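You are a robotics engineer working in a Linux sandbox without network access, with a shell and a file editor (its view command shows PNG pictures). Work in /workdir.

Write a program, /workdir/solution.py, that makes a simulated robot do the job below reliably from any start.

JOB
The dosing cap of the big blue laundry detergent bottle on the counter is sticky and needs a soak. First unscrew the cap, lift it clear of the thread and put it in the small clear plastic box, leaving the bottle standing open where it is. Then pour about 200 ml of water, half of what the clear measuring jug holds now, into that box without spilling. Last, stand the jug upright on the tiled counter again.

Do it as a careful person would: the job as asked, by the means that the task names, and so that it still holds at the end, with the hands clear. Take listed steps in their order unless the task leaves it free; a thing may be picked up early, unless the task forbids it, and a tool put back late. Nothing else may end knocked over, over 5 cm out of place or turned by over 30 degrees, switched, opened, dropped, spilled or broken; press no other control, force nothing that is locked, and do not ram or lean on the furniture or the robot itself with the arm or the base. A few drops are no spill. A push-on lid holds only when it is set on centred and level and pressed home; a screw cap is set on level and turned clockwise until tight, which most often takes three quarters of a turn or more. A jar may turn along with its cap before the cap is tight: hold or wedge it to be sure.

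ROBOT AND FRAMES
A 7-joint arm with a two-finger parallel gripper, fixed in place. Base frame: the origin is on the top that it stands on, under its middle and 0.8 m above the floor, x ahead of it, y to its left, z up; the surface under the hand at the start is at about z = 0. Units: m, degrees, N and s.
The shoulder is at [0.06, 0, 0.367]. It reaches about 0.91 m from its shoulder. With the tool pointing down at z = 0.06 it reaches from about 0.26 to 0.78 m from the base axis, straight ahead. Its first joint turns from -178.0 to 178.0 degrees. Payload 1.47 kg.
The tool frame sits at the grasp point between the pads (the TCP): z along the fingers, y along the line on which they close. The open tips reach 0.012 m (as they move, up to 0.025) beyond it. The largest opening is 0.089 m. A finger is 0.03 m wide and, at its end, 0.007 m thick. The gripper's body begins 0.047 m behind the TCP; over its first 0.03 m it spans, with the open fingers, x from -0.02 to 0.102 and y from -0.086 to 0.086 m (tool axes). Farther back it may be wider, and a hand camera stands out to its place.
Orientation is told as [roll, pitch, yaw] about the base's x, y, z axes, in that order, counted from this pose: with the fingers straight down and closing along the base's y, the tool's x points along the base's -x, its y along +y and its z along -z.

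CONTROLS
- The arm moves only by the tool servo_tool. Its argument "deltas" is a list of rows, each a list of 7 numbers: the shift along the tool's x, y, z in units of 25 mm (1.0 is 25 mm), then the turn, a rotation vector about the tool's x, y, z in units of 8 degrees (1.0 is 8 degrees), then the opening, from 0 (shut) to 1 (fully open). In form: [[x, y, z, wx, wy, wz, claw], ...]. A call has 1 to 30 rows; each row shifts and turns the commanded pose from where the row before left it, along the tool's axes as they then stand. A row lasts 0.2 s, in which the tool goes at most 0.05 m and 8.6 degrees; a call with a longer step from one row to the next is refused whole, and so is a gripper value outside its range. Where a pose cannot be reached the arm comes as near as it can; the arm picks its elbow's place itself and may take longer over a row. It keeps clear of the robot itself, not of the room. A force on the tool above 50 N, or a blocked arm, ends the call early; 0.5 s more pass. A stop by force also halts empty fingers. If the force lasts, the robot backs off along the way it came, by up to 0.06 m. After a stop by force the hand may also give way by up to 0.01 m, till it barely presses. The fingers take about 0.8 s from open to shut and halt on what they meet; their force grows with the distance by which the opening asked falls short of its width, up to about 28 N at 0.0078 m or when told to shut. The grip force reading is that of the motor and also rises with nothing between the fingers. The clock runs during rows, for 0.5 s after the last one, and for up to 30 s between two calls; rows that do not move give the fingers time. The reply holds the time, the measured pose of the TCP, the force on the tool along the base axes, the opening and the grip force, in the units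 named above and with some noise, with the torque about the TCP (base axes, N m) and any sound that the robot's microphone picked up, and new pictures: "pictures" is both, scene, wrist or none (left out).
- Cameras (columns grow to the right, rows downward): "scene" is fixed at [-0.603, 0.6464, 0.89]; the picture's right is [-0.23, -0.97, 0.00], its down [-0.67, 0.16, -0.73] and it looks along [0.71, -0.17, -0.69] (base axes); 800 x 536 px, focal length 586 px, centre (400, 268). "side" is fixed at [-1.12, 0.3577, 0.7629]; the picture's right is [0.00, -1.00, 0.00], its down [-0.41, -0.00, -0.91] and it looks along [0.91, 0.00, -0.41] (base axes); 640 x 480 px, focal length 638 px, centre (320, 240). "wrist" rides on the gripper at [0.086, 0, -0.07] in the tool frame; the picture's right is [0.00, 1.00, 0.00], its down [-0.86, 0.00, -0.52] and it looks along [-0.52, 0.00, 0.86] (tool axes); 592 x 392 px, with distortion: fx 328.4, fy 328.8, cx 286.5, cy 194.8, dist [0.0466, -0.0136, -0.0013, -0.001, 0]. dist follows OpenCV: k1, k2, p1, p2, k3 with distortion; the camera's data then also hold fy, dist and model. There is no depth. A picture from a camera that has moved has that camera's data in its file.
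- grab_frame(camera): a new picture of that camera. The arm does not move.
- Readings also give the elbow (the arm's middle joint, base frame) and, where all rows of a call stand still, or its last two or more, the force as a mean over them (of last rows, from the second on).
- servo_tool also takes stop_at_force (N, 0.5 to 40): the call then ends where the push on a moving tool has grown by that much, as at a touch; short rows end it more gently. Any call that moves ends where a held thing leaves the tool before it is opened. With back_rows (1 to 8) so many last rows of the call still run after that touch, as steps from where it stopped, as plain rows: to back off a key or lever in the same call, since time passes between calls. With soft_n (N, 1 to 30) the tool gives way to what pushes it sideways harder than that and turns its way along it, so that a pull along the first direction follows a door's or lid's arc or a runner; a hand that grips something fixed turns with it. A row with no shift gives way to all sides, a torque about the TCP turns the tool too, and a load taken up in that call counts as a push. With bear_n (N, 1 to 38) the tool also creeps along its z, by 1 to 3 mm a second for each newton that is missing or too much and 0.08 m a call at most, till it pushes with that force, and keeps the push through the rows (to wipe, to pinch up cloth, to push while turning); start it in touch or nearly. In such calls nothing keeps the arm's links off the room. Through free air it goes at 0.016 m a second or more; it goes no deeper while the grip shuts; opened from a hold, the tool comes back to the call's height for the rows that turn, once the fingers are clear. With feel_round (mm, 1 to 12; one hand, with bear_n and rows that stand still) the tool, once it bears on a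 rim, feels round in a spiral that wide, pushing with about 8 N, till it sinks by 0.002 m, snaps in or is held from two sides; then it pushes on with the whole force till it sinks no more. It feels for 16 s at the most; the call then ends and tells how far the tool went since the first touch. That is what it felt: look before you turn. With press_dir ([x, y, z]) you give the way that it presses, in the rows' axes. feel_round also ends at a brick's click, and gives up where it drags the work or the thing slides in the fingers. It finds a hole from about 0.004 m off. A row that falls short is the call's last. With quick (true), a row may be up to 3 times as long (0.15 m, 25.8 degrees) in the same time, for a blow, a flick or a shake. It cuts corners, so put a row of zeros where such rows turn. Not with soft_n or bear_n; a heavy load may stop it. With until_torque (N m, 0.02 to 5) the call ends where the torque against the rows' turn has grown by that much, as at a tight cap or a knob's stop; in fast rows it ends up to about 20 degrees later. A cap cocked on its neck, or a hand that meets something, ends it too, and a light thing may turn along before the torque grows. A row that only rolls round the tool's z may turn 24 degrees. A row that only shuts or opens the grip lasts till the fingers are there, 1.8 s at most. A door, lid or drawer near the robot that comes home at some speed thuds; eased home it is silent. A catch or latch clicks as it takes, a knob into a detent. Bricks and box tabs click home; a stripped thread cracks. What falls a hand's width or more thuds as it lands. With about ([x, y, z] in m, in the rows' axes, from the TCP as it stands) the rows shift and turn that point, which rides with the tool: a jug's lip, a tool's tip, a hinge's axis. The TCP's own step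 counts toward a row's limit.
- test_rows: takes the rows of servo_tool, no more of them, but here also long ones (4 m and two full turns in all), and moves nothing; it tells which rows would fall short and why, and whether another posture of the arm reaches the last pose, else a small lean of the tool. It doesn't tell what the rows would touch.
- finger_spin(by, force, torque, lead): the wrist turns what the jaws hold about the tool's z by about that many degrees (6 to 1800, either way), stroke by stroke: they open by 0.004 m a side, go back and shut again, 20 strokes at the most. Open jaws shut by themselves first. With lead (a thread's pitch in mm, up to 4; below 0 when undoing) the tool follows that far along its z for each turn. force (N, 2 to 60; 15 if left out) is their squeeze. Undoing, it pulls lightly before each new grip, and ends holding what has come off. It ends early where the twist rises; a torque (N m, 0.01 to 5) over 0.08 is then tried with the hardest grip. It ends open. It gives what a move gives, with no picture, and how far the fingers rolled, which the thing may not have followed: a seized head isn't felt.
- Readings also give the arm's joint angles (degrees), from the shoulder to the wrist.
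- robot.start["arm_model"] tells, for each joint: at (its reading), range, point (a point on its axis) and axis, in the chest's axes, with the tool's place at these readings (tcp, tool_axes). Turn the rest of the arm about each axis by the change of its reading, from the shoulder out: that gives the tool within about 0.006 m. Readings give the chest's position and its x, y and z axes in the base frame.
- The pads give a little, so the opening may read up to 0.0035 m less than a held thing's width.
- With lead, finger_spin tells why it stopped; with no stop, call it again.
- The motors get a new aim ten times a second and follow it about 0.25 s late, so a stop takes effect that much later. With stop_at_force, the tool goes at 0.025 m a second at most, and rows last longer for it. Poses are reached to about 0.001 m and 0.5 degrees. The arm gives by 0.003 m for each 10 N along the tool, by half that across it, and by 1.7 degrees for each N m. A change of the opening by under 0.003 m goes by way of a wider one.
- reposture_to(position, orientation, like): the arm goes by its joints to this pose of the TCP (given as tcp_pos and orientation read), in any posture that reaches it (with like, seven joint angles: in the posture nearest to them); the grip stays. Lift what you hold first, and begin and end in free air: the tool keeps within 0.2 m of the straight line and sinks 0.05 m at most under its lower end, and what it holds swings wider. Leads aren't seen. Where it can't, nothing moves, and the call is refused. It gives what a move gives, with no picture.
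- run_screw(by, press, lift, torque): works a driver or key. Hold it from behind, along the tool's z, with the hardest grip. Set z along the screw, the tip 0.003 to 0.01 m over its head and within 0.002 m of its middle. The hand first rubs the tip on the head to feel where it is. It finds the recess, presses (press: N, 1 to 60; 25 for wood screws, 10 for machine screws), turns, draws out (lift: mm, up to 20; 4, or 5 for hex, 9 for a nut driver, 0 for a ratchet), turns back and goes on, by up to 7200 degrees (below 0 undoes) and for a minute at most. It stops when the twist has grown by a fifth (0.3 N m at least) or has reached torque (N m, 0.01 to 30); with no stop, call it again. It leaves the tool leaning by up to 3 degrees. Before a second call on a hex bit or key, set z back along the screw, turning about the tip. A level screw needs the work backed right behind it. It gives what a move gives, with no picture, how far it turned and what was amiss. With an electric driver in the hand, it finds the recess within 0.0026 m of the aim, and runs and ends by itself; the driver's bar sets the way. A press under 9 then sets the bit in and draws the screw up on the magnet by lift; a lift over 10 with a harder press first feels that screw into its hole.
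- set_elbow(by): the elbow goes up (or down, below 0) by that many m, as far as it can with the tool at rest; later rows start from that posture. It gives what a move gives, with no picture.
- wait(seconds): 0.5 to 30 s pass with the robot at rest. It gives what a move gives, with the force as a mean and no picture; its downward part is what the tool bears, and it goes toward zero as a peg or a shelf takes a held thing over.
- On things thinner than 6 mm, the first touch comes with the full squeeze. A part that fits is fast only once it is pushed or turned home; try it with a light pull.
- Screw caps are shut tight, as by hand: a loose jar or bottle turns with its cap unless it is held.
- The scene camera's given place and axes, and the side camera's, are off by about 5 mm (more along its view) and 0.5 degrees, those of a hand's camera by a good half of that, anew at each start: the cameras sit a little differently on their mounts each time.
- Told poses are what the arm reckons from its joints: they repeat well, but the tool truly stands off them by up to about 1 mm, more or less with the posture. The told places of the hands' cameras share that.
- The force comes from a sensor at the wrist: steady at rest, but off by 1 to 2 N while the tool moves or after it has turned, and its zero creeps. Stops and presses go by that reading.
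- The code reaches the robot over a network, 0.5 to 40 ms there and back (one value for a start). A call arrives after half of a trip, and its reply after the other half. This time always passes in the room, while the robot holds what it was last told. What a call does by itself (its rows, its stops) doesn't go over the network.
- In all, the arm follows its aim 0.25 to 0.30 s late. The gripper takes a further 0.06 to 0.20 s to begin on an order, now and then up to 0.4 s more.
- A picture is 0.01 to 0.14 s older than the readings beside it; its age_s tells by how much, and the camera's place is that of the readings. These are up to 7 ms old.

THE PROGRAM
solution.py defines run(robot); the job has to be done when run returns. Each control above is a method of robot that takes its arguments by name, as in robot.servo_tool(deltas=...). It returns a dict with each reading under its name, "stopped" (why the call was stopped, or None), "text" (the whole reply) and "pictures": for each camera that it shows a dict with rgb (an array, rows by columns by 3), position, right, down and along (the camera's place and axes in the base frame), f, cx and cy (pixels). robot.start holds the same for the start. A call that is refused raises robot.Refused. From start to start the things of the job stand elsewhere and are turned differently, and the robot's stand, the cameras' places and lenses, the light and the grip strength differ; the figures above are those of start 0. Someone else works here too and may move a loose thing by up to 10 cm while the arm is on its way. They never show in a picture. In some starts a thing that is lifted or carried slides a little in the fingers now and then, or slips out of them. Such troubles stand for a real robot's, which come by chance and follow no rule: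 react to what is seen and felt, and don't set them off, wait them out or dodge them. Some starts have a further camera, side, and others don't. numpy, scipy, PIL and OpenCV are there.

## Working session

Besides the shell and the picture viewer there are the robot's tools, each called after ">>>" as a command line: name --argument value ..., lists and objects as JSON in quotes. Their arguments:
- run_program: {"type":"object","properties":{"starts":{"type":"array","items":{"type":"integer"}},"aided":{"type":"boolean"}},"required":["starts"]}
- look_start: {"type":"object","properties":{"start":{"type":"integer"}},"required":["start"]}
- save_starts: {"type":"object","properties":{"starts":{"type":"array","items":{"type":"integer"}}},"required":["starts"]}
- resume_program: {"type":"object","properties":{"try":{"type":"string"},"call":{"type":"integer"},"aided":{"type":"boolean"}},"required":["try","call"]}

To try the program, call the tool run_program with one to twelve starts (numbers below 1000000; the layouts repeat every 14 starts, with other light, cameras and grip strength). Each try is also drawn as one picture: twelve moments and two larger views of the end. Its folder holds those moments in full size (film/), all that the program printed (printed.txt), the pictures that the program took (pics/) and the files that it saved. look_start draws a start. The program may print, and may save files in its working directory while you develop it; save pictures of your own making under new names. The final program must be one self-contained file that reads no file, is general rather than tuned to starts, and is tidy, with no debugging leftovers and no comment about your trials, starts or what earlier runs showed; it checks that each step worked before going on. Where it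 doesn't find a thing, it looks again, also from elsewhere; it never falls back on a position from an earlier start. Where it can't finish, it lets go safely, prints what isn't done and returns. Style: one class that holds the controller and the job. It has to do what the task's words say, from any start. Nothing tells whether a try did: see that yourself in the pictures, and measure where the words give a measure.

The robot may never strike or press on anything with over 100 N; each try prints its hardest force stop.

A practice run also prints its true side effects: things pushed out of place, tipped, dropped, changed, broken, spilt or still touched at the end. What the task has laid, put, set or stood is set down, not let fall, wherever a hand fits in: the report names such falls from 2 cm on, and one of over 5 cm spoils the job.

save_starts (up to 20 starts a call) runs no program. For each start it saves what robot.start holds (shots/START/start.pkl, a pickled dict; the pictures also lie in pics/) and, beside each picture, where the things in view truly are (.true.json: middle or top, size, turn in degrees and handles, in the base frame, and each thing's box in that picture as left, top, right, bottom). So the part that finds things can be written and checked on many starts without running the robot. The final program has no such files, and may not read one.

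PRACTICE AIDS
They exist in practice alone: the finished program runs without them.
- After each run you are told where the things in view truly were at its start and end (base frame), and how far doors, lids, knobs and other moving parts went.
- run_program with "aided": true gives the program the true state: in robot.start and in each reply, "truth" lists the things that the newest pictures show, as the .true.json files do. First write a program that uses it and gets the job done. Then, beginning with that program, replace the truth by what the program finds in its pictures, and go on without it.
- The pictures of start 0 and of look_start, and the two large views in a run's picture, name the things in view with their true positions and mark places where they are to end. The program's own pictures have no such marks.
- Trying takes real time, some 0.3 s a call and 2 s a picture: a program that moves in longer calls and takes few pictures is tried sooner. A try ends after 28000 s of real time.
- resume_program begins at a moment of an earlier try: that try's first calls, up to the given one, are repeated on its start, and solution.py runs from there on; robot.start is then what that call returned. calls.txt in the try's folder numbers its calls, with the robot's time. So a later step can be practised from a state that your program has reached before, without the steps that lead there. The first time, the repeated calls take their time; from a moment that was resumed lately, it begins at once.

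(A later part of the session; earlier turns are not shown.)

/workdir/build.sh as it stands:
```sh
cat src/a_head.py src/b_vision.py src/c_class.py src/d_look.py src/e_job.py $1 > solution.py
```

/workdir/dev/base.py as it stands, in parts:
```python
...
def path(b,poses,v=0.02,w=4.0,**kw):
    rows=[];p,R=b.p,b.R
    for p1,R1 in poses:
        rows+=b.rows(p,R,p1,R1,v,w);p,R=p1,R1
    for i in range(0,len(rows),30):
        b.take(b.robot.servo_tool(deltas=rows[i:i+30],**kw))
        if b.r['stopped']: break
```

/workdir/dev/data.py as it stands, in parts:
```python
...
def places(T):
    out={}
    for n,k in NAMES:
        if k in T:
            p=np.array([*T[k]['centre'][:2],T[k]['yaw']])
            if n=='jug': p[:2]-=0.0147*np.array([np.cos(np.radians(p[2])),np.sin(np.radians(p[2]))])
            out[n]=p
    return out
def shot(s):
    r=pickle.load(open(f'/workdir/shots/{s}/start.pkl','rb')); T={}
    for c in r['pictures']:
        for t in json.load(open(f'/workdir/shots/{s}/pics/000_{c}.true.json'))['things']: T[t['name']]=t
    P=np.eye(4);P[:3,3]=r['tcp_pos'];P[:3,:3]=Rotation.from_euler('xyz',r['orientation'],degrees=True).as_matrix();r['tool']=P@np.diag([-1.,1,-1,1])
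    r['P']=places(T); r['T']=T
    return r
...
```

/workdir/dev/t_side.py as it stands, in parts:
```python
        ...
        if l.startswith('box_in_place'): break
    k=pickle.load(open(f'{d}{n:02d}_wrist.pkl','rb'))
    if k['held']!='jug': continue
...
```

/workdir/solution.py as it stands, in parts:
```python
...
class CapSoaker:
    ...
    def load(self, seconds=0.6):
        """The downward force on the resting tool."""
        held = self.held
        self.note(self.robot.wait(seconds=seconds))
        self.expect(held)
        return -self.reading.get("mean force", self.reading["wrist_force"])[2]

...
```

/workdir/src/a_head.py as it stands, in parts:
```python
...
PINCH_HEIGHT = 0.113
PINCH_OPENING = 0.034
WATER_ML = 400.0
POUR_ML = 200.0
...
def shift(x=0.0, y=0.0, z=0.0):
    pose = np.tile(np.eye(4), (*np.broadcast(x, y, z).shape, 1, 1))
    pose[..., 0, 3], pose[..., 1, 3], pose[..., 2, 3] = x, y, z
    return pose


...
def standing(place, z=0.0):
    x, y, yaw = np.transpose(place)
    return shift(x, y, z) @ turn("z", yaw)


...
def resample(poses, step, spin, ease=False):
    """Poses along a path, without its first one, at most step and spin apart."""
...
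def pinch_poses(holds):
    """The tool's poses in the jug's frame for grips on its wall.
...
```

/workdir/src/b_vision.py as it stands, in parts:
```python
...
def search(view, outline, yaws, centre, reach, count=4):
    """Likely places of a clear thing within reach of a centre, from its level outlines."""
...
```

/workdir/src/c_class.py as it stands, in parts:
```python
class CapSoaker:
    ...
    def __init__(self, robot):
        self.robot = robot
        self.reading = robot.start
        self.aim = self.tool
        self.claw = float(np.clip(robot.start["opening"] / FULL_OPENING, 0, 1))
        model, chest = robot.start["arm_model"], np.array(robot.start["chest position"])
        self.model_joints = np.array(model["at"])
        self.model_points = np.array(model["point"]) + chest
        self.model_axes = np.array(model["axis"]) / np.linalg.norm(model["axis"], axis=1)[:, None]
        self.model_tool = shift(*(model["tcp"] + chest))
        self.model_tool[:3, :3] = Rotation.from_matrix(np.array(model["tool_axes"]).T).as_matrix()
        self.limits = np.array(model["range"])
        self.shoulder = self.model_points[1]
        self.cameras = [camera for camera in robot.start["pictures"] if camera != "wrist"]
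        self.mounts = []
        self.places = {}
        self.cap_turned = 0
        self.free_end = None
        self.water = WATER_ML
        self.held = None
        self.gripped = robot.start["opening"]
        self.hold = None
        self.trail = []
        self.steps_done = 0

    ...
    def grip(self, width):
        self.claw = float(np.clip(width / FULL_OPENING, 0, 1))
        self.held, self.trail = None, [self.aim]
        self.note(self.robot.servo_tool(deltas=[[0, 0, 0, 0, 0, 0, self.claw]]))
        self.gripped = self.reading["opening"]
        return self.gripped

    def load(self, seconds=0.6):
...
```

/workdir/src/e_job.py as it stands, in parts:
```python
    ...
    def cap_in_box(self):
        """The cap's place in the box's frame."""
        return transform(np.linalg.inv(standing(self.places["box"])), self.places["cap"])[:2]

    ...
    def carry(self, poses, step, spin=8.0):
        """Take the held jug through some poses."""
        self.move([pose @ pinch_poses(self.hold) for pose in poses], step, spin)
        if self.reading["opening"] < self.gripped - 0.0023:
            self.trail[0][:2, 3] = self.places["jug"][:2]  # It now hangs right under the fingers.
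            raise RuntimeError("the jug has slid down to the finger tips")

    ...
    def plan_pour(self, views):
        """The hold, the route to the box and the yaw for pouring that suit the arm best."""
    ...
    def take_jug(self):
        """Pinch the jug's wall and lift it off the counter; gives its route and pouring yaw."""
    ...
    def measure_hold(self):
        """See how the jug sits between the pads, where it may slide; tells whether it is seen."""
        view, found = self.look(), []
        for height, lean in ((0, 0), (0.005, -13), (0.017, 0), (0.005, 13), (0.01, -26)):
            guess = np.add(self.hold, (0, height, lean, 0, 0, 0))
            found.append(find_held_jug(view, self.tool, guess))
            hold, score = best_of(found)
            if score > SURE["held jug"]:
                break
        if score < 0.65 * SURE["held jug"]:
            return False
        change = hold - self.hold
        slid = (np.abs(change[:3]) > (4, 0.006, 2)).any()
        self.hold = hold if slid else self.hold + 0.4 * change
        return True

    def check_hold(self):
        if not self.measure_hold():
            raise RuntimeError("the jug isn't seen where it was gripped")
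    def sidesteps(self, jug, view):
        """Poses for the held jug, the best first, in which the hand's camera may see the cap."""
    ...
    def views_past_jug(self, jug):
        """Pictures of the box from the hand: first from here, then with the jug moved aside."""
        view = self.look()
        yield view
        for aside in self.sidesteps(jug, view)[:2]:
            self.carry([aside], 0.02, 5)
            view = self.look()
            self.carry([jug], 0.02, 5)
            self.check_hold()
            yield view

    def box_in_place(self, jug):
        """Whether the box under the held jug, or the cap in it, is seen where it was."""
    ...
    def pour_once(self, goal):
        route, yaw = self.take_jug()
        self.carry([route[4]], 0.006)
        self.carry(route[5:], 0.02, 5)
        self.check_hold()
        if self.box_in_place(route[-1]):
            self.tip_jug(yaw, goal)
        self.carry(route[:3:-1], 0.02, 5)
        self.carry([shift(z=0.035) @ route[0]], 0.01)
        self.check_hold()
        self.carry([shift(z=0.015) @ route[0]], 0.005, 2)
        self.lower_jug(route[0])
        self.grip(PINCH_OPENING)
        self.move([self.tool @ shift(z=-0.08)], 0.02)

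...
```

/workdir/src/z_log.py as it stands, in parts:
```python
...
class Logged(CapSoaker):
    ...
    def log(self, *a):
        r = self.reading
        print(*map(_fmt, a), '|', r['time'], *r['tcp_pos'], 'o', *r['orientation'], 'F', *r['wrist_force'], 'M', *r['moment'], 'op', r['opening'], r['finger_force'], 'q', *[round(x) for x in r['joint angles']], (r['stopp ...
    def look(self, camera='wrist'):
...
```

```bash
cd /workdir; for s in 402 404; do echo == $s; sed -n '/^plan_pour/,$p' runs/037_start$s/log.txt | grep -v "^sightings\|^look" | head -48 | cut -c1-250; done
```

```text
== 402
plan_pour (view) -> ((72 0.113 25 0 0 -90) (T(0.591 0.262 0.110)) 120) | 121.6 0.2573 0.0999 0.2401 o 0.1 30.0 -34.7 F -0.2 -1.4 1.3 M 0.11 -0.1 -0.08 op 0.0888 0.0 q 3 -25 4 156 22 74 -150 
grip 0.034 -> 0.034 | 129.3 0.2572 0.0998 0.2402 o 0.1 29.9 -34.8 F 0.0 -1.6 1.1 M 0.15 -0.06 -0.08 op 0.0335 0.1 q 3 -25 4 156 22 73 -150 
follow (T(0.252 0.190 0.194)) 0.040 8.000 -> True | 130.9 0.251 0.1888 0.1945 o -4.7 24.9 -15.4 F 0.0 -1.6 1.6 M 0.2 -0.09 -0.09 op 0.0335 0.3 q 15 -10 18 151 20 62 -146 
still_there jug view -> True | 130.9 0.251 0.1888 0.1945 o -4.7 24.9 -15.4 F 0.0 -1.6 1.6 M 0.2 -0.09 -0.09 op 0.0335 0.3 q 15 -10 18 151 20 62 -146 
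follow (T(0.244 0.191 0.181)) 0.015 8.000 -> True | 133.8 0.2424 0.1903 0.1806 o -4.7 24.9 -13.8 F 0.3 -1.5 1.7 M 0.2 -0.07 -0.08 op 0.0335 0.1 q 16 -9 19 152 21 59 -147 
follow (T(0.216 0.193 0.122)) (stop_at_force 4) -> True | 137.7 0.2163 0.1935 0.1222 o -4.2 25.4 -13.6 F 0.1 -0.2 -0.1 M 0.02 0.02 -0.01 op 0.0335 0.1 q 18 0 21 157 25 45 -149 
load -> 0.110 | 138.8 0.2163 0.1935 0.1223 o -4.2 25.4 -13.6 F 0.0 0.0 -0.1 M 0.0 0.01 0.0 op 0.0335 0.1 q 18 0 21 157 25 45 -149 
grip 0 -> 0.007 | 140.4 0.2162 0.1933 0.1222 o -3.9 25.5 -14.0 F -0.5 -0.7 -0.2 M 0.18 0.01 0.01 op 0.0072 27.7 q 18 0 21 158 26 45 -150 
follow (T(0.216 0.193 0.147)) 0.005 8.000 -> True | 142.6 0.2161 0.1934 0.147 o -4.2 25.2 -13.6 F 0.0 -0.1 -5.4 M 0.32 -0.08 -0.01 op 0.0072 27.6 q 18 -6 20 157 25 51 -148 
load -> 5.340 | 143.7 0.2169 0.1934 0.1475 o -4.2 25.2 -13.7 F 0.1 -0.2 -5.4 M 0.31 -0.06 -0.01 op 0.0072 28.2 q 18 -6 20 157 25 51 -148 
follow (T(0.216 0.193 0.452)) 0.006 8.000 -> True | 155.4 0.2189 0.1926 0.4518 o -4.2 25.2 -13.7 F 0.2 0.0 -5.6 M 0.29 -0.05 -0.01 op 0.0072 27.9 q 16 -30 13 123 20 108 -139 
follow (T(0.536 0.254 0.232)) 0.020 5 -> True | 169.9 0.537 0.2534 0.2308 o -4.4 24.7 100.0 F 0.1 3.8 -9.8 M -0.76 0.21 -0.15 op 0.006 27.8 q -84 -63 99 101 40 70 86 
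PINCH 0.322 (76.523 125.243 20.349 -2.500 -0.681 -88.036) tilt 4.356 | 169.9 0.537 0.2534 0.2308 o -4.4 24.7 100.0 F 0.1 3.8 -9.8 M -0.76 0.21 -0.15 op 0.006 27.8 q -84 -63 99 101 40 70 86 
PINCH 0.335 (71.771 130.845 20.224 -1.131 -0.190 -88.104) tilt 4.412 | 169.9 0.537 0.2534 0.2308 o -4.4 24.7 100.0 F 0.1 3.8 -9.8 M -0.76 0.21 -0.15 op 0.006 27.8 q -84 -63 99 101 40 70 86 
PINCH 0.423 (78.043 139.767 20.711 -2.099 -0.685 -88.084) tilt 4.004 | 169.9 0.537 0.2534 0.2308 o -4.4 24.7 100.0 F 0.1 3.8 -9.8 M -0.76 0.21 -0.15 op 0.006 27.8 q -84 -63 99 101 40 70 86 
still_there box view -> True | 169.9 0.537 0.2534 0.2308 o -4.4 24.7 100.0 F 0.1 3.8 -9.8 M -0.76 0.21 -0.15 op 0.006 27.8 q -84 -63 99 101 40 70 86 
box_in_place T(0.591 0.262 0.110) -> True | 169.9 0.537 0.2534 0.2308 o -4.4 24.7 100.0 F 0.1 3.8 -9.8 M -0.76 0.21 -0.15 op 0.006 27.8 q -84 -63 99 101 40 70 86 
follow (T(0.551 0.225 0.206)) 0.010 3 -> True | 179.4 0.5517 0.2244 0.205 o 4.6 -20.7 108.7 F 0.4 3.9 -9.8 M -0.58 0.32 0.07 op 0.0052 27.6 q -114 -45 116 101 60 79 53 
PINCH 0.255 (82.228 139.970 21.051 1.595 0.257 -91.697) tilt 42.509 | 179.4 0.5517 0.2244 0.205 o 4.6 -20.7 108.7 F 0.4 3.9 -9.8 M -0.58 0.32 0.07 op 0.0052 27.6 q -114 -45 116 101 60 79 53 
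PINCH 0.276 (79.730 150.648 8.597 1.422 -0.317 -91.777) tilt 30.280 | 179.4 0.5517 0.2244 0.205 o 4.6 -20.7 108.7 F 0.4 3.9 -9.8 M -0.58 0.32 0.07 op 0.0052 27.6 q -114 -45 116 101 60 79 53 
PINCH 0.227 (80.512 154.839 11.711 1.640 -1.258 -90.652) tilt 33.164 | 179.4 0.5517 0.2244 0.205 o 4.6 -20.7 108.7 F 0.4 3.9 -9.8 M -0.58 0.32 0.07 op 0.0052 27.6 q -114 -45 116 101 60 79 53 
PINCH 0.270 (78.842 145.109 39.839 1.651 -1.974 -90.313) tilt 60.869 | 179.4 0.5517 0.2244 0.205 o 4.6 -20.7 108.7 F 0.4 3.9 -9.8 M -0.58 0.32 0.07 op 0.0052 27.6 q -114 -45 116 101 60 79 53 
PINCH 0.175 (82.663 143.725 3.710 -1.172 0.475 -89.413) tilt 26.002 | 179.4 0.5517 0.2244 0.205 o 4.6 -20.7 108.7 F 0.4 3.9 -9.8 M -0.58 0.32 0.07 op 0.0052 27.6 q -114 -45 116 101 60 79 53 
follow (T(0.556 0.205 0.200)) 0.010 1.500 -> True | 192.6 0.5573 0.2045 0.1988 o 9.2 -40.2 103.6 F 0.8 3.0 -9.3 M -0.43 0.34 0.15 op 0.0052 27.4 q -131 -47 125 96 70 94 46 
load -> 9.270 | 193.7 0.5571 0.2048 0.1993 o 9.2 -40.5 103.6 F 0.7 3.0 -9.3 M -0.4 0.33 0.14 op 0.0052 27.0 q -132 -47 125 96 70 94 46 
follow (T(0.564 0.191 0.187)) 0.010 0.400 -> True | 201.2 0.5654 0.1905 0.1872 o 14.7 -51.8 99.8 F 0.6 2.7 -9.1 M -0.32 0.31 0.16 op 0.0052 26.9 q -144 -53 131 88 74 104 43 
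load 3 -> 9.070 | 204.7 0.5653 0.1903 0.1871 o 14.7 -51.8 99.8 F 0.8 2.6 -9.1 M -0.3 0.32 0.17 op 0.0052 27.3 q -144 -53 131 88 74 104 43 
PINCH 0.222 (81.566 149.558 4.032 1.251 -1.692 -90.850) tilt 57.636 | 204.7 0.5653 0.1903 0.1871 o 14.7 -51.8 99.8 F 0.8 2.6 -9.1 M -0.3 0.32 0.17 op 0.0052 27.3 q -144 -53 131 88 74 104 43 
PINCH 0.236 (81.971 142.406 -0.147 -1.072 0.219 -88.003) tilt 54.183 | 204.7 0.5653 0.1903 0.1871 o 14.7 -51.8 99.8 F 0.8 2.6 -9.1 M -0.3 0.32 0.17 op 0.0052 27.3 q -144 -53 131 88 74 104 43 
PINCH 0.129 (78.808 163.813 8.753 -0.856 1.367 -91.759) tilt 62.773 | 204.7 0.5653 0.1903 0.1871 o 14.7 -51.8 99.8 F 0.8 2.6 -9.1 M -0.3 0.32 0.17 op 0.0052 27.3 q -144 -53 131 88 74 104 43 
PINCH 0.155 (80.385 151.457 18.344 1.388 -1.196 -91.855) tilt 71.701 | 204.7 0.5653 0.1903 0.1871 o 14.7 -51.8 99.8 F 0.8 2.6 -9.1 M -0.3 0.32 0.17 op 0.0052 27.3 q -144 -53 131 88 74 104 43 
PINCH 0.123 (81.313 158.183 -15.026 -1.006 0.667 -89.627) tilt 40.007 | 204.7 0.5653 0.1903 0.1871 o 14.7 -51.8 99.8 F 0.8 2.6 -9.1 M -0.3 0.32 0.17 op 0.0052 27.3 q -144 -53 131 88 74 104 43 
follow (T(0.566 0.193 0.181)) 0.010 0.400 -> True | 226.7 0.5677 0.1928 0.1815 o 8.4 -64.5 106.2 F 0.7 2.5 -7.6 M -0.09 0.29 0.18 op 0.0052 27.1 q -152 -57 137 85 80 110 36 
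load 5 -> 7.130 | 232.2 0.5677 0.1928 0.1816 o 8.3 -64.6 106.3 F 0.7 2.3 -6.9 M -0.06 0.27 0.18 op 0.0052 26.8 q -152 -57 137 85 80 110 36 
PINCH 0.287 (82.318 140.464 -0.519 -0.903 0.933 -88.000) tilt 64.970 | 232.2 0.5677 0.1928 0.1816 o 8.3 -64.6 106.3 F 0.7 2.3 -6.9 M -0.06 0.27 0.18 op 0.0052 26.8 q -152 -57 137 85 80 110 36 
PINCH 0.131 (83.395 149.937 -8.658 -0.879 0.826 -88.042) tilt 56.897 | 232.2 0.5677 0.1928 0.1816 o 8.3 -64.6 106.3 F 0.7 2.3 -6.9 M -0.06 0.27 0.18 op 0.0052 26.8 q -152 -57 137 85 80 110 36 
PINCH 0.189 (83.772 149.621 3.139 0.971 -1.898 -90.992) tilt 68.133 | 232.2 0.5677 0.1928 0.1816 o 8.3 -64.6 106.3 F 0.7 2.3 -6.9 M -0.06 0.27 0.18 op 0.0052 26.8 q -152 -57 137 85 80 110 36 
PINCH 0.199 (81.998 147.401 9.593 -0.959 1.374 -91.357) tilt 74.742 | 232.2 0.5677 0.1928 0.1816 o 8.3 -64.6 106.3 F 0.7 2.3 -6.9 M -0.06 0.27 0.18 op 0.0052 26.8 q -152 -57 137 85 80 110 36 
PINCH 0.099 (82.112 152.112 -24.769 -0.849 0.533 -88.210) tilt 40.965 | 232.2 0.5677 0.1928 0.1816 o 8.3 -64.6 106.3 F 0.7 2.3 -6.9 M -0.06 0.27 0.18 op 0.0052 26.8 q -152 -57 137 85 80 110 36 
follow (T(0.553 0.214 0.197)) 0.010 3 -> True | 247.5 0.5552 0.2136 0.1971 o 1.6 -45.2 111.7 F 0.7 2.8 -7.0 M -0.21 0.28 0.13 op 0.0052 26.9 q -133 -46 128 98 72 93 38 
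PINCH 0.330 (83.081 140.844 -0.791 -0.781 0.597 -88.003) tilt 44.900 | 247.5 0.5552 0.2136 0.1971 o 1.6 -45.2 111.7 F 0.7 2.8 -7.0 M -0.21 0.28 0.13 op 0.0052 26.9 q -133 -46 128 98 72 93 38 
PINCH 0.141 (83.259 148.606 -6.979 -1.097 0.710 -88.084) tilt 38.787 | 247.5 0.5552 0.2136 0.1971 o 1.6 -45.2 111.7 F 0.7 2.8 -7.0 M -0.21 0.28 0.13 op 0.0052 26.9 q -133 -46 128 98 72 93 38 
PINCH 0.197 (81.362 156.715 -0.281 -1.245 0.675 -88.609) tilt 45.367 | 247.5 0.5552 0.2136 0.1971 o 1.6 -45.2 111.7 F 0.7 2.8 -7.0 M -0.21 0.28 0.13 op 0.0052 26.9 q -133 -46 128 98 72 93 38 
PINCH 0.230 (82.955 146.275 4.440 -1.047 0.288 -91.690) tilt 49.778 | 247.5 0.5552 0.2136 0.1971 o 1.6 -45.2 111.7 F 0.7 2.8 -7.0 M -0.21 0.28 0.13 op 0.0052 26.9 q -133 -46 128 98 72 93 38 
PINCH 0.091 (81.799 151.806 -23.258 -1.059 0.532 -89.150) tilt 22.705 | 247.5 0.5552 0.2136 0.1971 o 1.6 -45.2 111.7 F 0.7 2.8 -7.0 M -0.21 0.28 0.13 op 0.0052 26.9 q -133 -46 128 98 72 93 38 
follow (T(0.539 0.239 0.261)) 0.010 3 -> True | 261.9 0.5418 0.2378 0.2624 o -4.5 -0.8 114.6 F 0.6 3.4 -7.7 M -0.53 0.18 -0.09 op 0.0052 26.8 q -89 -41 102 109 47 65 60 
follow (T(0.202 0.196 0.481)) 0.020 5 -> True | 276.2 0.2042 0.1925 0.4834 o -4.2 -0.2 0.9 F 0.0 0.4 -3.5 M 0.13 0.01 -0.02 op 0.0048 26.5 q 5 -50 27 124 17 104 -155 
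follow (T(0.200 0.140 0.222)) 0.020 3 -> False | 311.8 0.446 0.1573 0.4966 o -5.0 25.1 -153.9 F -0.3 2.3 -2.5 M -0.21 -0.2 -0.16 op 0.0 23.0 q 11 -30 5 126 14 61 -15 stopped in row 8: the held thing left the tool; the commanded pose is 
== 404
plan_pour (view) -> ((52 0.113 0 0 0 -90) (T(0.391 0.270 0.110)) 330) | 118.1 0.4223 0.1707 0.2398 o 0.0 9.8 -175.8 F -0.1 -0.5 0.2 M 0.07 -0.04 0.01 op 0.0889 0.1 q 12 -12 15 148 -1 35 24 
grip 0.034 -> 0.034 | 123.2 0.4223 0.1707 0.2398 o 0.0 9.8 -175.8 F 0.1 -0.4 0.3 M 0.06 0.0 0.0 op 0.0343 0.1 q 12 -12 15 148 -1 35 24 
follow (T(0.481 0.223 0.203)) 0.040 8.000 -> True | 127.8 0.4817 0.2232 0.2032 o -3.8 0.0 -36.0 F -1.1 0.5 -0.1 M -0.1 -0.18 -0.09 op 0.0343 0.1 q 15 14 14 121 -6 49 -111 
still_there jug view -> True | 127.8 0.4817 0.2232 0.2032 o -3.8 0.0 -36.0 F -1.1 0.5 -0.1 M -0.1 -0.18 -0.09 op 0.0343 0.1 q 15 14 14 121 -6 49 -111 
follow (T(0.480 0.219 0.188)) 0.015 8.000 -> True | 130.8 0.4813 0.2189 0.1881 o -3.8 0.0 -35.1 F -1.2 0.6 -0.3 M -0.1 -0.17 -0.08 op 0.0343 0.0 q 15 15 14 123 -7 46 -112 
follow (T(0.478 0.215 0.123)) (stop_at_force 4) -> True | 134.0 0.4783 0.2149 0.1232 o -3.9 0.0 -35.1 F 0.2 0.1 0.2 M -0.01 0.02 0.0 op 0.0343 0.0 q 15 22 12 125 -11 37 -109 
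load -> -0.010 | 135.1 0.4784 0.215 0.1234 o -3.8 0.0 -35.1 F 0.1 0.0 -0.1 M 0.0 0.01 -0.01 op 0.0343 0.1 q 15 22 12 125 -11 37 -109 
grip 0 -> 0.005 | 136.4 0.4782 0.215 0.123 o -3.8 0.0 -35.2 F -0.7 0.4 -0.2 M 0.01 0.08 -0.04 op 0.0055 26.7 q 15 22 12 125 -11 37 -109 
follow (T(0.478 0.215 0.148)) 0.005 8.000 -> True | 138.5 0.4788 0.2162 0.148 o -4.1 -0.1 -35.2 F -0.1 0.7 -5.8 M 0.21 -0.17 0.0 op 0.0055 27.3 q 15 19 13 124 -10 41 -110 
load -> 5.690 | 139.6 0.4786 0.2157 0.1481 o -4.0 0.0 -35.2 F 0.0 0.0 -5.8 M 0.25 -0.18 -0.01 op 0.0055 26.8 q 15 19 13 124 -10 41 -110 
follow (T(0.478 0.215 0.233)) 0.006 8.000 -> False | 143.4 0.4784 0.2155 0.2261 o -4.2 0.0 -35.2 F -0.2 0.1 0.4 M -0.01 -0.03 0.0 op 0.0 21.1 q 13 10 15 121 -6 52 -113 stopped in row 17: the held thing left the tool; the commanded pose is
grip 0.025 -> 0.025 | 144.6 0.4787 0.2156 0.2268 o -4.1 0.0 -35.2 F -0.1 -0.2 -0.2 M 0.03 -0.02 -0.01 op 0.0249 0.1 q 13 10 15 121 -6 52 -113 
follow (T(0.481 0.220 0.296)) 0.020 -> True | 146.3 0.4814 0.2194 0.2963 o -4.1 0.0 -35.2 F 0.0 0.2 -0.3 M -0.03 0.0 -0.01 op 0.0249 0.1 q 13 6 16 115 -4 63 -114 
follow (T(0.481 0.219 0.400)) 0.040 8.000 -> True | 147.9 0.4807 0.2196 0.4011 o -4.1 0.0 -35.1 F 0.1 0.0 -0.3 M 0.01 0.0 0.01 op 0.0249 0.0 q 13 2 16 102 -2 80 -116 
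grip 0.089 -> 0.089 | 149.5 0.4808 0.2196 0.401 o -4.1 0.0 -35.1 F 0.2 0.0 -0.2 M 0.0 0.02 0.0 op 0.0889 0.0 q 13 2 16 102 -2 80 -116 
follow (T(0.435 0.170 0.280)) 0.040 8.000 -> True | 154.2 0.4343 0.1693 0.281 o 0.1 10.2 -176.1 F 1.0 -0.8 0.4 M 0.15 0.13 0.12 op 0.0889 0.1 q 2 -16 23 143 3 42 19 
locate jug 0.280 -> view | 154.2 0.4343 0.1693 0.281 o 0.1 10.2 -176.1 F 1.0 -0.8 0.4 M 0.15 0.13 0.12 op 0.0889 0.1 q 2 -16 23 143 3 42 19 
follow (T(0.465 0.206 0.240)) 0.040 8.000 -> True | 157.6 0.4646 0.2052 0.2404 o -0.2 20.1 -131.4 F 0.7 -0.8 0.3 M 0.11 0.08 0.14 op 0.0889 0.0 q 14 -5 12 145 23 24 -42 
still_there jug view -> True | 157.6 0.4646 0.2052 0.2404 o -0.2 20.1 -131.4 F 0.7 -0.8 0.3 M 0.11 0.08 0.14 op 0.0889 0.0 q 14 -5 12 145 23 24 -42 
WATER (387.702 0.054) | 157.6 0.4646 0.2052 0.2404 o -0.2 20.1 -131.4 F 0.7 -0.8 0.3 M 0.11 0.08 0.14 op 0.0889 0.0 q 14 -5 12 145 23 24 -42 
read_jug -> 387.702 | 157.6 0.4646 0.2052 0.2404 o -0.2 20.1 -131.4 F 0.7 -0.8 0.3 M 0.11 0.08 0.14 op 0.0889 0.0 q 14 -5 12 145 23 24 -42 
grip 0.089 -> 0.089 | 160.2 0.4645 0.2054 0.2407 o -0.2 20.1 -131.5 F 0.9 -0.9 0.5 M 0.11 0.1 0.14 op 0.0889 0.0 q 14 -5 12 145 23 24 -42 
follow (T(0.314 0.349 0.280)) 0.040 8.000 -> True | 162.4 0.3125 0.3487 0.2807 o -0.1 10.2 -126.0 F 1.1 -0.7 0.5 M 0.11 0.14 0.12 op 0.0889 0.1 q 22 -13 31 140 10 42 -8 
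locate box 0.280 -> view | 162.4 0.3125 0.3487 0.2807 o -0.1 10.2 -126.0 F 1.1 -0.7 0.5 M 0.11 0.14 0.12 op 0.0889 0.1 q 22 -13 31 140 10 42 -8 
cap_in_box -> (-0.005 0.019) | 162.4 0.3125 0.3487 0.2807 o -0.1 10.2 -126.0 F 1.1 -0.7 0.5 M 0.11 0.14 0.12 op 0.0889 0.1 q 22 -13 31 140 10 42 -8 
cap_in_box -> (-0.005 0.019) | 162.4 0.3125 0.3487 0.2807 o -0.1 10.2 -126.0 F 1.1 -0.7 0.5 M 0.11 0.14 0.12 op 0.0889 0.1 q 22 -13 31 140 10 42 -8 
plan_pour (view) -> ((72 0.113 12 0 0 -90) (T(0.379 0.253 0.110)) 315) | 162.4 0.3125 0.3487 0.2807 o -0.1 10.2 -126.0 F 1.1 -0.7 0.5 M 0.11 0.14 0.12 op 0.0889 0.1 q 22 -13 31 140 10 42 -8 
grip 0.034 -> 0.034 | 166.7 0.313 0.3484 0.2806 o -0.1 10.2 -126.1 F 1.1 -0.7 0.4 M 0.1 0.14 0.11 op 0.0341 0.0 q 22 -13 31 140 10 42 -8 
follow (T(0.313 0.348 0.400)) 0.040 8.000 -> True | 168.5 0.3126 0.3477 0.4005 o -0.1 10.3 -126.1 F 1.1 -0.8 0.2 M 0.12 0.14 0.11 op 0.0341 0.0 q 23 -20 27 125 11 63 -9 
reposture (29.283 26.145 0.000 68.636 5.739 96.461 -134.470) -> None | 172.6 0.5276 0.2915 0.4 o -4.1 12.1 -16.7 F -0.3 0.2 -0.2 M -0.03 -0.05 -0.01 op 0.0341 0.0 q 30 26 -1 68 6 97 -134 
follow (T(0.528 0.291 0.201)) 0.040 8.000 -> True | 174.6 0.5291 0.2914 0.2013 o -3.9 11.9 -16.7 F -0.2 0.2 0.1 M -0.04 -0.05 -0.02 op 0.0341 0.1 q 29 32 1 93 6 66 -137 
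still_there jug view -> True | 174.6 0.5291 0.2914 0.2013 o -3.9 11.9 -16.7 F -0.2 0.2 0.1 M -0.04 -0.05 -0.02 op 0.0341 0.1 q 29 32 1 93 6 66 -137 
follow (T(0.526 0.290 0.186)) 0.015 8.000 -> True | 177.1 0.5267 0.2901 0.186 o -3.9 11.9 -15.7 F -0.3 0.0 0.2 M -0.01 -0.06 -0.02 op 0.0341 0.1 q 28 33 1 94 5 64 -138 
follow (T(0.512 0.290 0.123)) (stop_at_force 4) -> True | 180.2 0.5132 0.29 0.1229 o -3.9 11.9 -15.7 F 0.1 0.0 0.1 M 0.0 0.01 0.0 op 0.0341 0.1 q 30 37 1 99 7 55 -138 
load -> -0.000 | 181.3 0.5133 0.2899 0.123 o -3.9 11.9 -15.7 F 0.0 0.0 0.0 M 0.01 0.0 -0.01 op 0.0341 0.1 q 30 36 0 99 7 55 -138 
grip 0 -> 0.006 | 182.7 0.5132 0.2899 0.1228 o -3.5 11.9 -15.5 F -0.3 -0.2 -0.1 M 0.22 -0.05 0.0 op 0.0059 27.4 q 30 36 1 100 7 55 -139 
follow (T(0.512 0.290 0.148)) 0.005 8.000 -> True | 184.9 0.5127 0.2896 0.1477 o -3.8 11.9 -15.8 F -0.2 0.0 -5.8 M 0.29 -0.1 -0.01 op 0.0059 28.3 q 30 34 1 99 6 58 -138 
load -> 5.640 | 186.0 0.5128 0.2896 0.1476 o -3.9 11.9 -15.8 F -0.1 0.0 -5.6 M 0.29 -0.08 0.0 op 0.0059 27.3 q 30 34 1 99 6 58 -138 
follow (T(0.512 0.290 0.233)) 0.006 8.000 -> True | 190.0 0.5124 0.2895 0.2326 o -3.8 11.9 -15.7 F -0.1 -0.2 -5.8 M 0.31 -0.08 0.0 op 0.0059 27.2 q 29 27 2 96 6 69 -137 
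follow (T(0.429 0.276 0.233)) 0.020 5 -> True | 192.9 0.4287 0.2753 0.2319 o -3.7 11.8 -63.5 F 0.4 -0.5 -5.4 M 0.18 -0.19 0.06 op 0.0059 27.7 q 32 7 -1 125 16 52 -95 
PINCH 0.474 (73.341 115.377 9.258 1.152 -0.492 -91.883) tilt 2.679 | 192.9 0.4287 0.2753 0.2319 o -3.7 11.8 -63.5 F 0.4 -0.5 -5.4 M 0.18 -0.19 0.06 op 0.0059 27.7 q 32 7 -1 125 16 52 -95 
still_there box view -> True | 192.9 0.4287 0.2753 0.2319 o -3.7 11.8 -63.5 F 0.4 -0.5 -5.4 M 0.18 -0.19 0.06 op 0.0059 27.7 q 32 7 -1 125 16 52 -95 
box_in_place T(0.379 0.253 0.110) -> True | 192.9 0.4287 0.2753 0.2319 o -3.7 11.8 -63.5 F 0.4 -0.5 -5.4 M 0.18 -0.19 0.06 op 0.0059 27.7 q 32 7 -1 125 16 52 -95 
follow (T(0.422 0.285 0.190)) 0.010 3 -> True | 198.7 0.4222 0.2852 0.1892 o 11.5 -30.2 -67.0 F 0.7 0.1 -5.9 M 0.33 0.01 -0.03 op 0.0059 27.6 q 54 14 -4 127 -42 51 -35 
PINCH 0.447 (73.422 116.786 9.163 1.316 -0.680 -91.383) tilt 41.770 | 198.7 0.4222 0.2852 0.1892 o 11.5 -30.2 -67.0 F 0.7 0.1 -5.9 M 0.33 0.01 -0.03 op 0.0059 27.6 q 54 14 -4 127 -42 51 -35 
follow (T(0.417 0.290 0.182)) 0.010 1.500 -> True | 202.3 0.4175 0.2906 0.1814 o 15.0 -37.9 -68.9 F 0.3 0.3 -5.8 M 0.33 -0.02 -0.04 op 0.0059 27.7 q 59 18 -4 124 -48 57 -27 
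load -> 5.930 | 203.4 0.4171 0.2903 0.1815 o 15.0 -37.9 -68.9 F 0.4 0.3 -5.9 M 0.34 -0.01 -0.03 op 0.0059 27.8 q 59 18 -4 125 -48 57 -27 
follow (T(0.407 0.300 0.176)) 0.010 0.400 -> True | 211.0 0.4078 0.3009 0.1754 o 22.4 -48.5 -73.9 F 0.5 0.4 -5.3 M 0.28 -0.01 -0.07 op 0.0059 27.7 q 65 25 -3 120 -53 67 -18 
```

View /workdir/runs/037_start402/film.png

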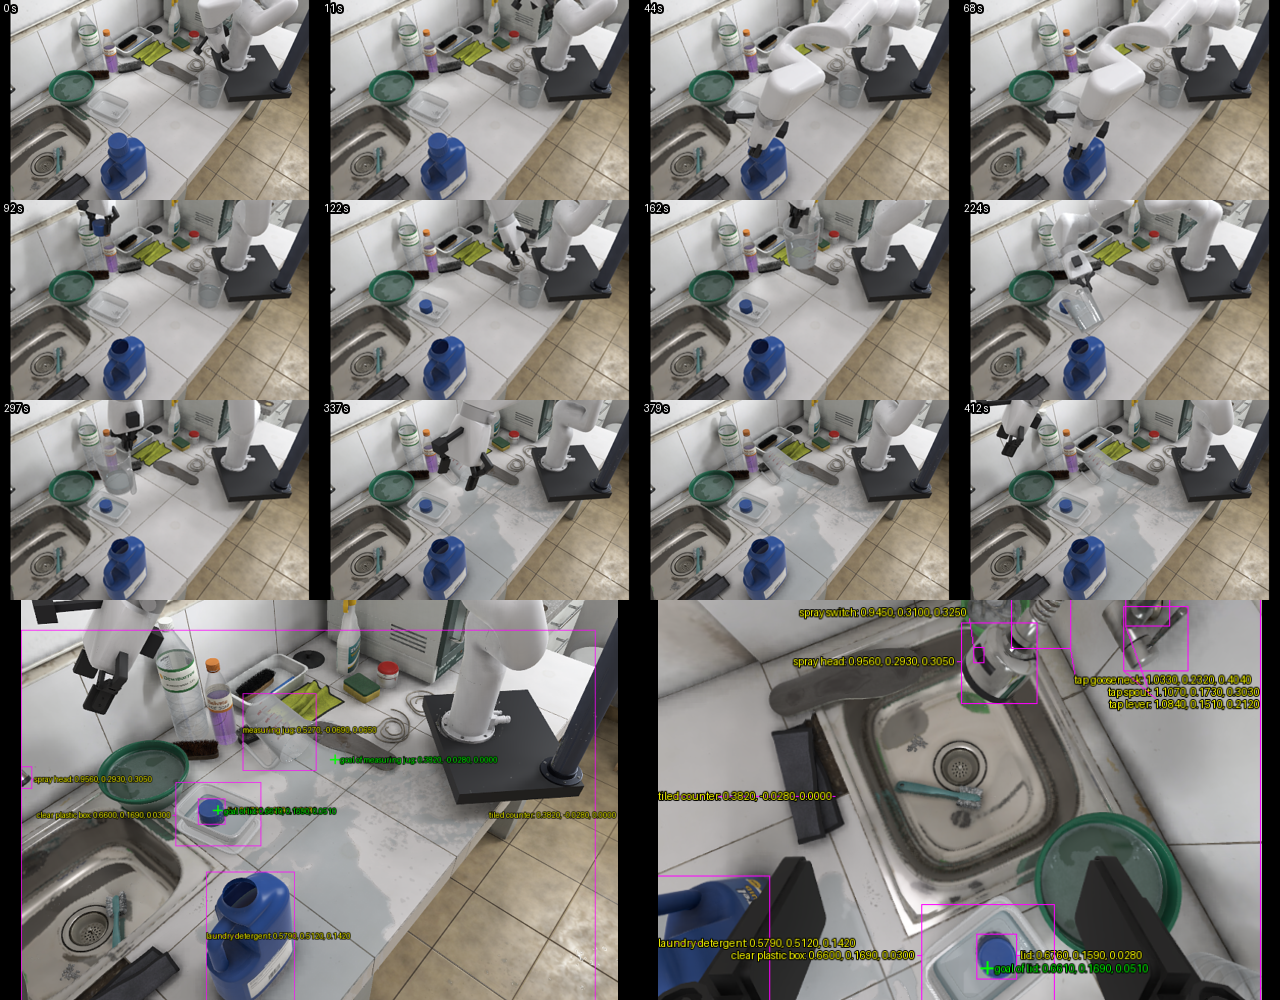

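```bash
cd /workdir; cat > dev/t_slides.py <<'E'
import glob,re,sys
lo=int(sys.argv[1]) if len(sys.argv)>1 else 22
n=0
for f in sorted(glob.glob('/workdir/runs/0*/log.txt')):
    if int(f.split('/')[3][:3])<lo: continue
    L=open(f).read().split('\n'); seq=None; out=[]; best=None
    for l in L:
        w=l.split()
        if not w: continue
        if w[0]=='plan_pour': seq=[]; out.append(seq); on=False; last=None; continue
        if seq is None: continue
        op=float(re.search(r' op (\S+)',l)[1])*1000
        if l.startswith('grip 0 '): on=True
        elif w[0]=='grip': on=False
        if not on: continue
        if w[0]=='PINCH':
            c=(float(w[1]),float(w[3]),float(w[4])); best=max(best or c,c); continue
        if best: seq.append(('h',round(best[1]),round(best[2]),best[0])); best=None
        if last is None or abs(op-last)>0.1: seq.append(('op',round(op,1),l.split('|')[1].split()[0])); last=op
    for seq in out:
        n+=1
        H=[s[1] for s in seq if s[0]=='h']; O=[s[1] for s in seq if s[0]=='op']; A=[s[2] for s in seq if s[0]=='h']
        if (H and (max(H)>122 or max(A)-min(A)>6)) or (O and O[0]-min(O)>0.9):
            print(f.split('/')[3],' '.join(f'[{s[1]}@{s[2]}]' if s[0]=='op' else f'{s[1]}/{s[2]}' for s in seq))
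print(n,'holds')
E
python3 dev/t_slides.py; cat src/z_res.py; cat src/z_res0.py; grep -n "" runs/037_start402/calls.txt | sed -n 66,100p | tr '\n' ';'
```

```text
022_start213 [7.2@143.4] [6.8@155.0] 116/23 [6.0@160.6] 116/14 116/19 119/17 119/14 [5.6@200.1] 116/22 [6.0@207.6]
022_start213 [6.8@245.5] 124/25 129/25 131/25 132/25 132/25 [6.4@299.9] 132/21
023_start1 [6.7@170.2] 116/23 116/22 117/22 116/22 116/22 [6.5@227.1] [5.9@229.6] 129/15 [6.5@234.8]
023_start11 [7.7@226.2] [7.3@228.4] 115/22 115/21 115/21 115/21 115/21 [6.8@277.4] 118/17
025_start2 [6.6@195.7] [3.9@202.9] 120/38 [3.5@221.9] 121/39 [3.9@229.1] [3.5@235.7]
026_start2 [7.0@267.4] [6.6@284.0] 121/21 124/19 125/19 124/19 [6.2@319.9] 124/15 [5.9@335.0] 126/12
028_start302 [6.7@131.3] 123/21 [6.4@151.2] 126/21 [6.7@155.0] 125/21 123/21 125/20 [6.4@193.0] 123/20
033_start313 [6.0@155.7] [5.5@172.0] 119/0 [5.3@179.7] 124/-1 [5.5@184.2] [6.0@192.8] 123/-6 123/-6 123/-6 [4.7@245.8] 124/-4
033_start314 [7.3@265.9] [7.6@268.1] [6.7@279.8] 123/22 123/22 119/22 119/22 119/22 118/22
033_start316 [7.2@234.5] 112/25 [6.9@253.0] 116/23 116/22 116/23 116/23 [6.3@294.5] 120/20
034_start302 [6.7@133.1] 123/23 124/23 125/23 124/23 127/23 [6.4@195.6] 129/20
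034_start309 [7.1@134.1] 113/26 [6.8@151.2] 111/25 112/21 113/21 111/21 [6.5@192.1] 119/17
034_start314 [7.6@145.8] 117/25 114/26 113/26 114/26 114/26 [6.4@207.2] 119/19
037_start402 [7.2@140.4] [6.0@169.9] 140/21 [5.2@179.4] 151/9 142/0 140/-1 141/-1 [4.8@276.2] [0.0@311.8]
037_start404 [5.5@136.4] [0.0@143.4]
81 holds

def run(robot):
    a = setup(robot)
    a.claw, a.cap_turned = 0.0, 420
    a.attempt(a.pull_cap); print(a.find_cap())
    a.find_things = lambda: None
    a.run()


def setup(robot):
    from numpy import array
    robot.start = dict(robot.start); robot.start.setdefault('arm_model', {'at': [-41.54, -20.58, 4.17, 119.12, 1.46, 81.36, 142.2], 'range': [[-175.0, 175.0], [-116.0, 118.0], [-175.0, 175.0], [-3.0, 181.0], [-175.0, 175.0], [-95.0, 178.0], [-175.0, 175.0]], 'point': [[0.06, 0.0, 0.0], [0.06, 0.0, 0.0], [-0.0171, 0.0683, 0.2743], [0.0221, 0.0387, 0.2927], [0.2999, -0.1747, 0.3182], [0.2999, -0.1747, 0.3182], [0.3599, -0.2214, 0.2213]], 'axis': [[0.0, 0.0, 1.0], [0.6631, 0.7485, 0.0], [-0.2632, 0.2332, 0.9362], [0.6104, 0.7917, -0.0256], [0.7807, -0.6068, -0.1493], [0.6136, 0.7896, -0.0004], [0.0005, -0.001, -1.0]], 'slides': [False, False, False, False, False, False, False], 'tcp': [0.36, -0.2215, 0.0715], 'tool_axes': [[-1.0, 0.0009, -0.0005], [0.0009, 1.0, -0.001], [0.0005, -0.001, -1.0]]}); robot.start['pictures'] = dict(scene=0)
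    a = Logged(robot); a.file = open('log.txt', 'w')
    a.places = {'bottle': array([6.68580590e-01, 5.35419404e-02, 1.38000000e+02]), 'box': array([ 0.4365 , -0.29725, 11.7    ]), 'jug': array([ 0.1948 , -0.23545, 30.75   ])}; a.mounts = [array([ 0.00555 , -0.001725, -0.00405 ,  0.      ,  0.      ,  0.0625  ])] * 3
    return a
66:66 118.8 s servo_tool;67:67 118.8 s grab_frame;68:68 121.6 s servo_tool;69:69 121.6 s grab_frame;70:70 122.9 s grab_frame;71:71 129.3 s servo_tool;72:72 130.9 s servo_tool;73:73 130.9 s grab_frame;74:74 133.8 s servo_tool;75:75 136.9 s servo_tool;76:76 137.7 s servo_tool;77:77 138.8 s wait;78:78 140.4 s servo_tool;79:79 142.6 s servo_tool;80:80 143.7 s wait;81:81 150.3 s servo_tool;82:82 155.4 s servo_tool;83:83 162.0 s servo_tool;84:84 168.8 s servo_tool;85:85 169.9 s servo_tool;86:86 169.9 s grab_frame;87:87 174.6 s grab_frame;88:88 179.4 s servo_tool;89:89 179.4 s grab_frame;90:90 192.6 s servo_tool;91:91 193.7 s wait;92:92 200.2 s servo_tool;93:93 201.2 s servo_tool;94:94 204.7 s wait;95:95 204.7 s grab_frame;96:96 224.1 s servo_tool;97:97 226.7 s servo_tool;98:98 232.2 s wait;99:99 232.2 s grab_frame;100:100 247.5 s servo_tool;
```

```bash
cd /workdir; ls runs/037_start402/*.pinch; python3 - <<'E'
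import sys,glob,pickle; sys.path.insert(0,'/workdir')
from solution import *
ims=[]
for f in sorted(glob.glob('runs/037_start402/*.pinch')):
    k=pickle.load(open(f[:-6]+'_wrist.pkl','rb')); im=k['pic']['rgb'][...,::-1].copy(); cv2.putText(im,f[-8:],(5,20),0,0.6,(0,0,255),2); ims.append(im)
f=sorted(glob.glob('runs/037_start402/film/*'))
print(f)
ims.append(cv2.resize(cv2.imread([x for x in f if 'scene' in x or True][8])[:260,100:492],(592,392)))
cv2.imwrite('dev/p402.png',np.vstack([np.hstack(ims[:3]),np.hstack(ims[3:6])]))
E
```

```text
runs/037_start402/21.pinch
runs/037_start402/23.pinch
runs/037_start402/24.pinch
runs/037_start402/25.pinch
runs/037_start402/26.pinch
['runs/037_start402/film/00_0s.png', 'runs/037_start402/film/01_11s.png', 'runs/037_start402/film/02_44s.png', 'runs/037_start402/film/03_68s.png', 'runs/037_start402/film/04_92s.png', 'runs/037_start402/film/05_122s.png', 'runs/037_start402/film/06_162s.png', 'runs/037_start402/film/07_224s.png', 'runs/037_start402/film/08_297s.png', 'runs/037_start402/film/09_337s.png', 'runs/037_start402/film/10_379s.png', 'runs/037_start402/film/11_412s.png']
```

View /workdir/dev/p402.png

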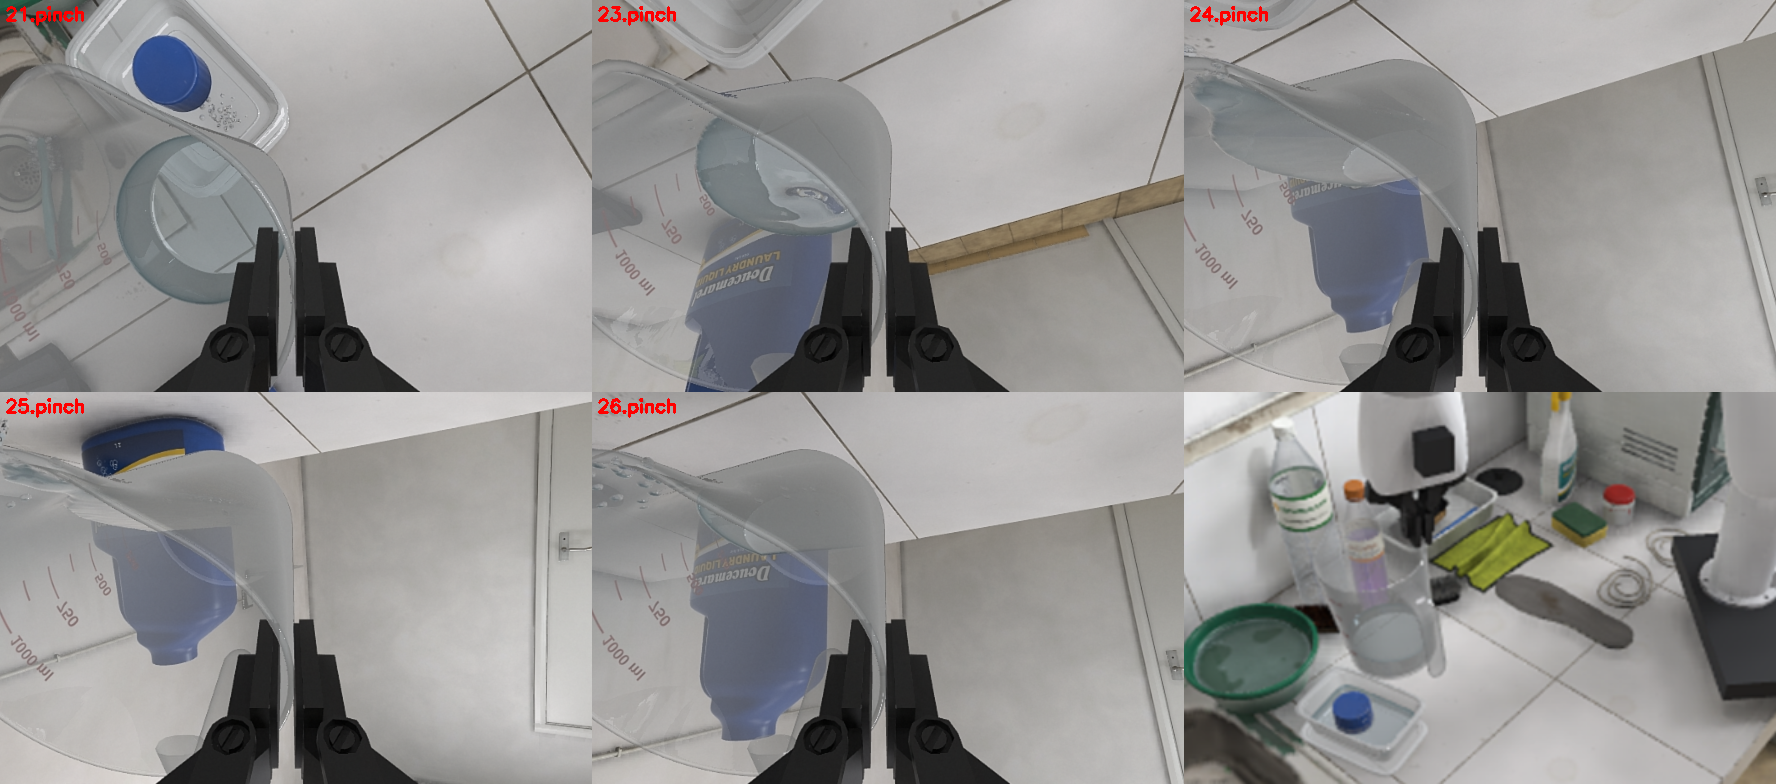

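```bash
cd /workdir; grep -h "^grip 0 -> 0.00" runs/0[23]*/log.txt | sed 's/.* op \(\S*\) .*/\1/' | sort | uniq -c | head -8; grep -n "gripped" src/[a-e]*.py
python3 - <<'E'
def sub(f,a,b):
    s=open(f).read(); assert s.count(a)==1,(f,a,s.count(a)); open(f,'w').write(s.replace(a,b))
sub('src/c_class.py','''        self.gripped = robot.start["opening"]\n''','')
sub('src/c_class.py','''        self.gripped = self.reading["opening"]
        return self.gripped
''','''        return self.reading["opening"]
''')
sub('src/e_job.py','''self.reading["opening"] < self.gripped - 0.0023:''','''self.reading["opening"] < RIM_OPENING:''')
sub('src/a_head.py','''PINCH_OPENING = 0.034
''','''HIGHEST_PINCH = 0.134
PINCH_OPENING = 0.034
RIM_OPENING = 0.0043  # The fingers only shut this far when they hold no more than the rim.
''')
sub('src/e_job.py','''        self.hold = hold if slid else self.hold + 0.4 * change
        return True
''','''        hold = hold if slid else self.hold + 0.4 * change
        correction = np.linalg.inv(pinch_poses(self.hold)) @ pinch_poses(hold)
        self.hold, self.trail = hold, [pose @ correction for pose in self.trail]
        return True
''')
sub('src/e_job.py','''        route, yaw = self.take_jug()
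        self.carry([route[4]], 0.006)
''','''        """Take the jug to the box, tip it there if all is well, and stand it back in its place."""
        route, yaw = self.take_jug()
        self.carry([route[4]], 0.012)
''')
sub('src/e_job.py','''        if self.box_in_place(route[-1]):''','''        if self.box_in_place(route[-1]) and self.hold[1] < HIGHEST_PINCH:''')
sub('src/e_job.py','''        for aside in self.sidesteps(jug, view)[:2]:
''','''        for aside in self.sidesteps(jug, view)[:2]:
            if self.hold[1] > HIGHEST_PINCH:
                break
''')
sub('src/e_job.py','''shift(z=0.035) @ route[0]], 0.01)''','''shift(z=0.035) @ route[0]], 0.012)''')
import pickle,sys,glob
sys.path.insert(0,'dev')
from data import shot
k=pickle.load(open('runs/037_start402/22_wrist.pkl','rb')); k0=pickle.load(open(glob.glob('runs/037_start402/19_scene.pkl')[0],'rb'))
st=shot(10)
open('src/z_res402.py','w').write(open('src/z_log.py').read()+f'''

def run(robot):
    from numpy import array
    robot.start = dict(robot.start); robot.start.setdefault('arm_model', {st['arm_model']!r}); robot.start['pictures'] = dict(scene=0, side=0)
    a = Logged(robot); a.file = open('log.txt', 'w')
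    a.places = {k['places']!r}; a.mounts = [{k['mount']!r}] * 3
    a.claw, a.held, a.steps_done = 0.0, 'jug', 2
    box = standing(a.places['box']); a.free_end = -np.copysign(1, a.cap_in_box()[1]) * box[:2, 1]
    a.hold, route, yaw = a.plan_pour([a.look('scene')])
    a.trail = [p @ pinch_poses(a.hold) for p in [route[0]] + resample(route, 0.02, 5)]
    take, read, loc = a.take_jug, a.read_jug, a.locate
    def t(): a.take_jug, a.read_jug, a.locate = take, read, loc; return route, yaw
    a.take_jug, a.read_jug, a.locate = t, lambda: 400, lambda *x: None
    a.find_things = a.put_cap_in_box = lambda: None
    if robot.start['time'] > 200:
        a.box_in_place = lambda jug: False
        real = a.check_hold
        def first():
            hold = np.array([83, 0.1408, -0.8, -0.0008, 0.6, -88])
            c = np.linalg.inv(pinch_poses(a.hold)) @ pinch_poses(hold); a.hold, a.trail = hold, [p @ c for p in a.trail]
            a.water, a.steps_done = 200, 3
            def second(): a.check_hold = real; raise RuntimeError('made-up fault')
            a.check_hold = second
        a.check_hold = first
    a.run()
''')
E
sh build.sh src/z_res402.py; python3 -c "import solution"; sed -n 100,108p runs/037_start402/calls.txt
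```

```text
      1 0.0051
      2 0.0053
      2 0.0055
      6 0.0056
      1 0.0057
      1 0.0058
      3 0.0059
     11 0.006
src/c_class.py:24:        self.gripped = robot.start["opening"]
src/c_class.py:91:        self.gripped = self.reading["opening"]
src/c_class.py:92:        return self.gripped
src/e_job.py:207:        if self.reading["opening"] < self.gripped - 0.0023:
src/e_job.py:335:            raise RuntimeError("the jug isn't seen where it was gripped")
100 247.5 s servo_tool
101 247.5 s grab_frame
102 261.9 s servo_tool
103 268.5 s servo_tool
104 275.0 s servo_tool
105 276.2 s servo_tool
106 283.2 s servo_tool
107 289.8 s servo_tool
108 296.5 s servo_tool
```

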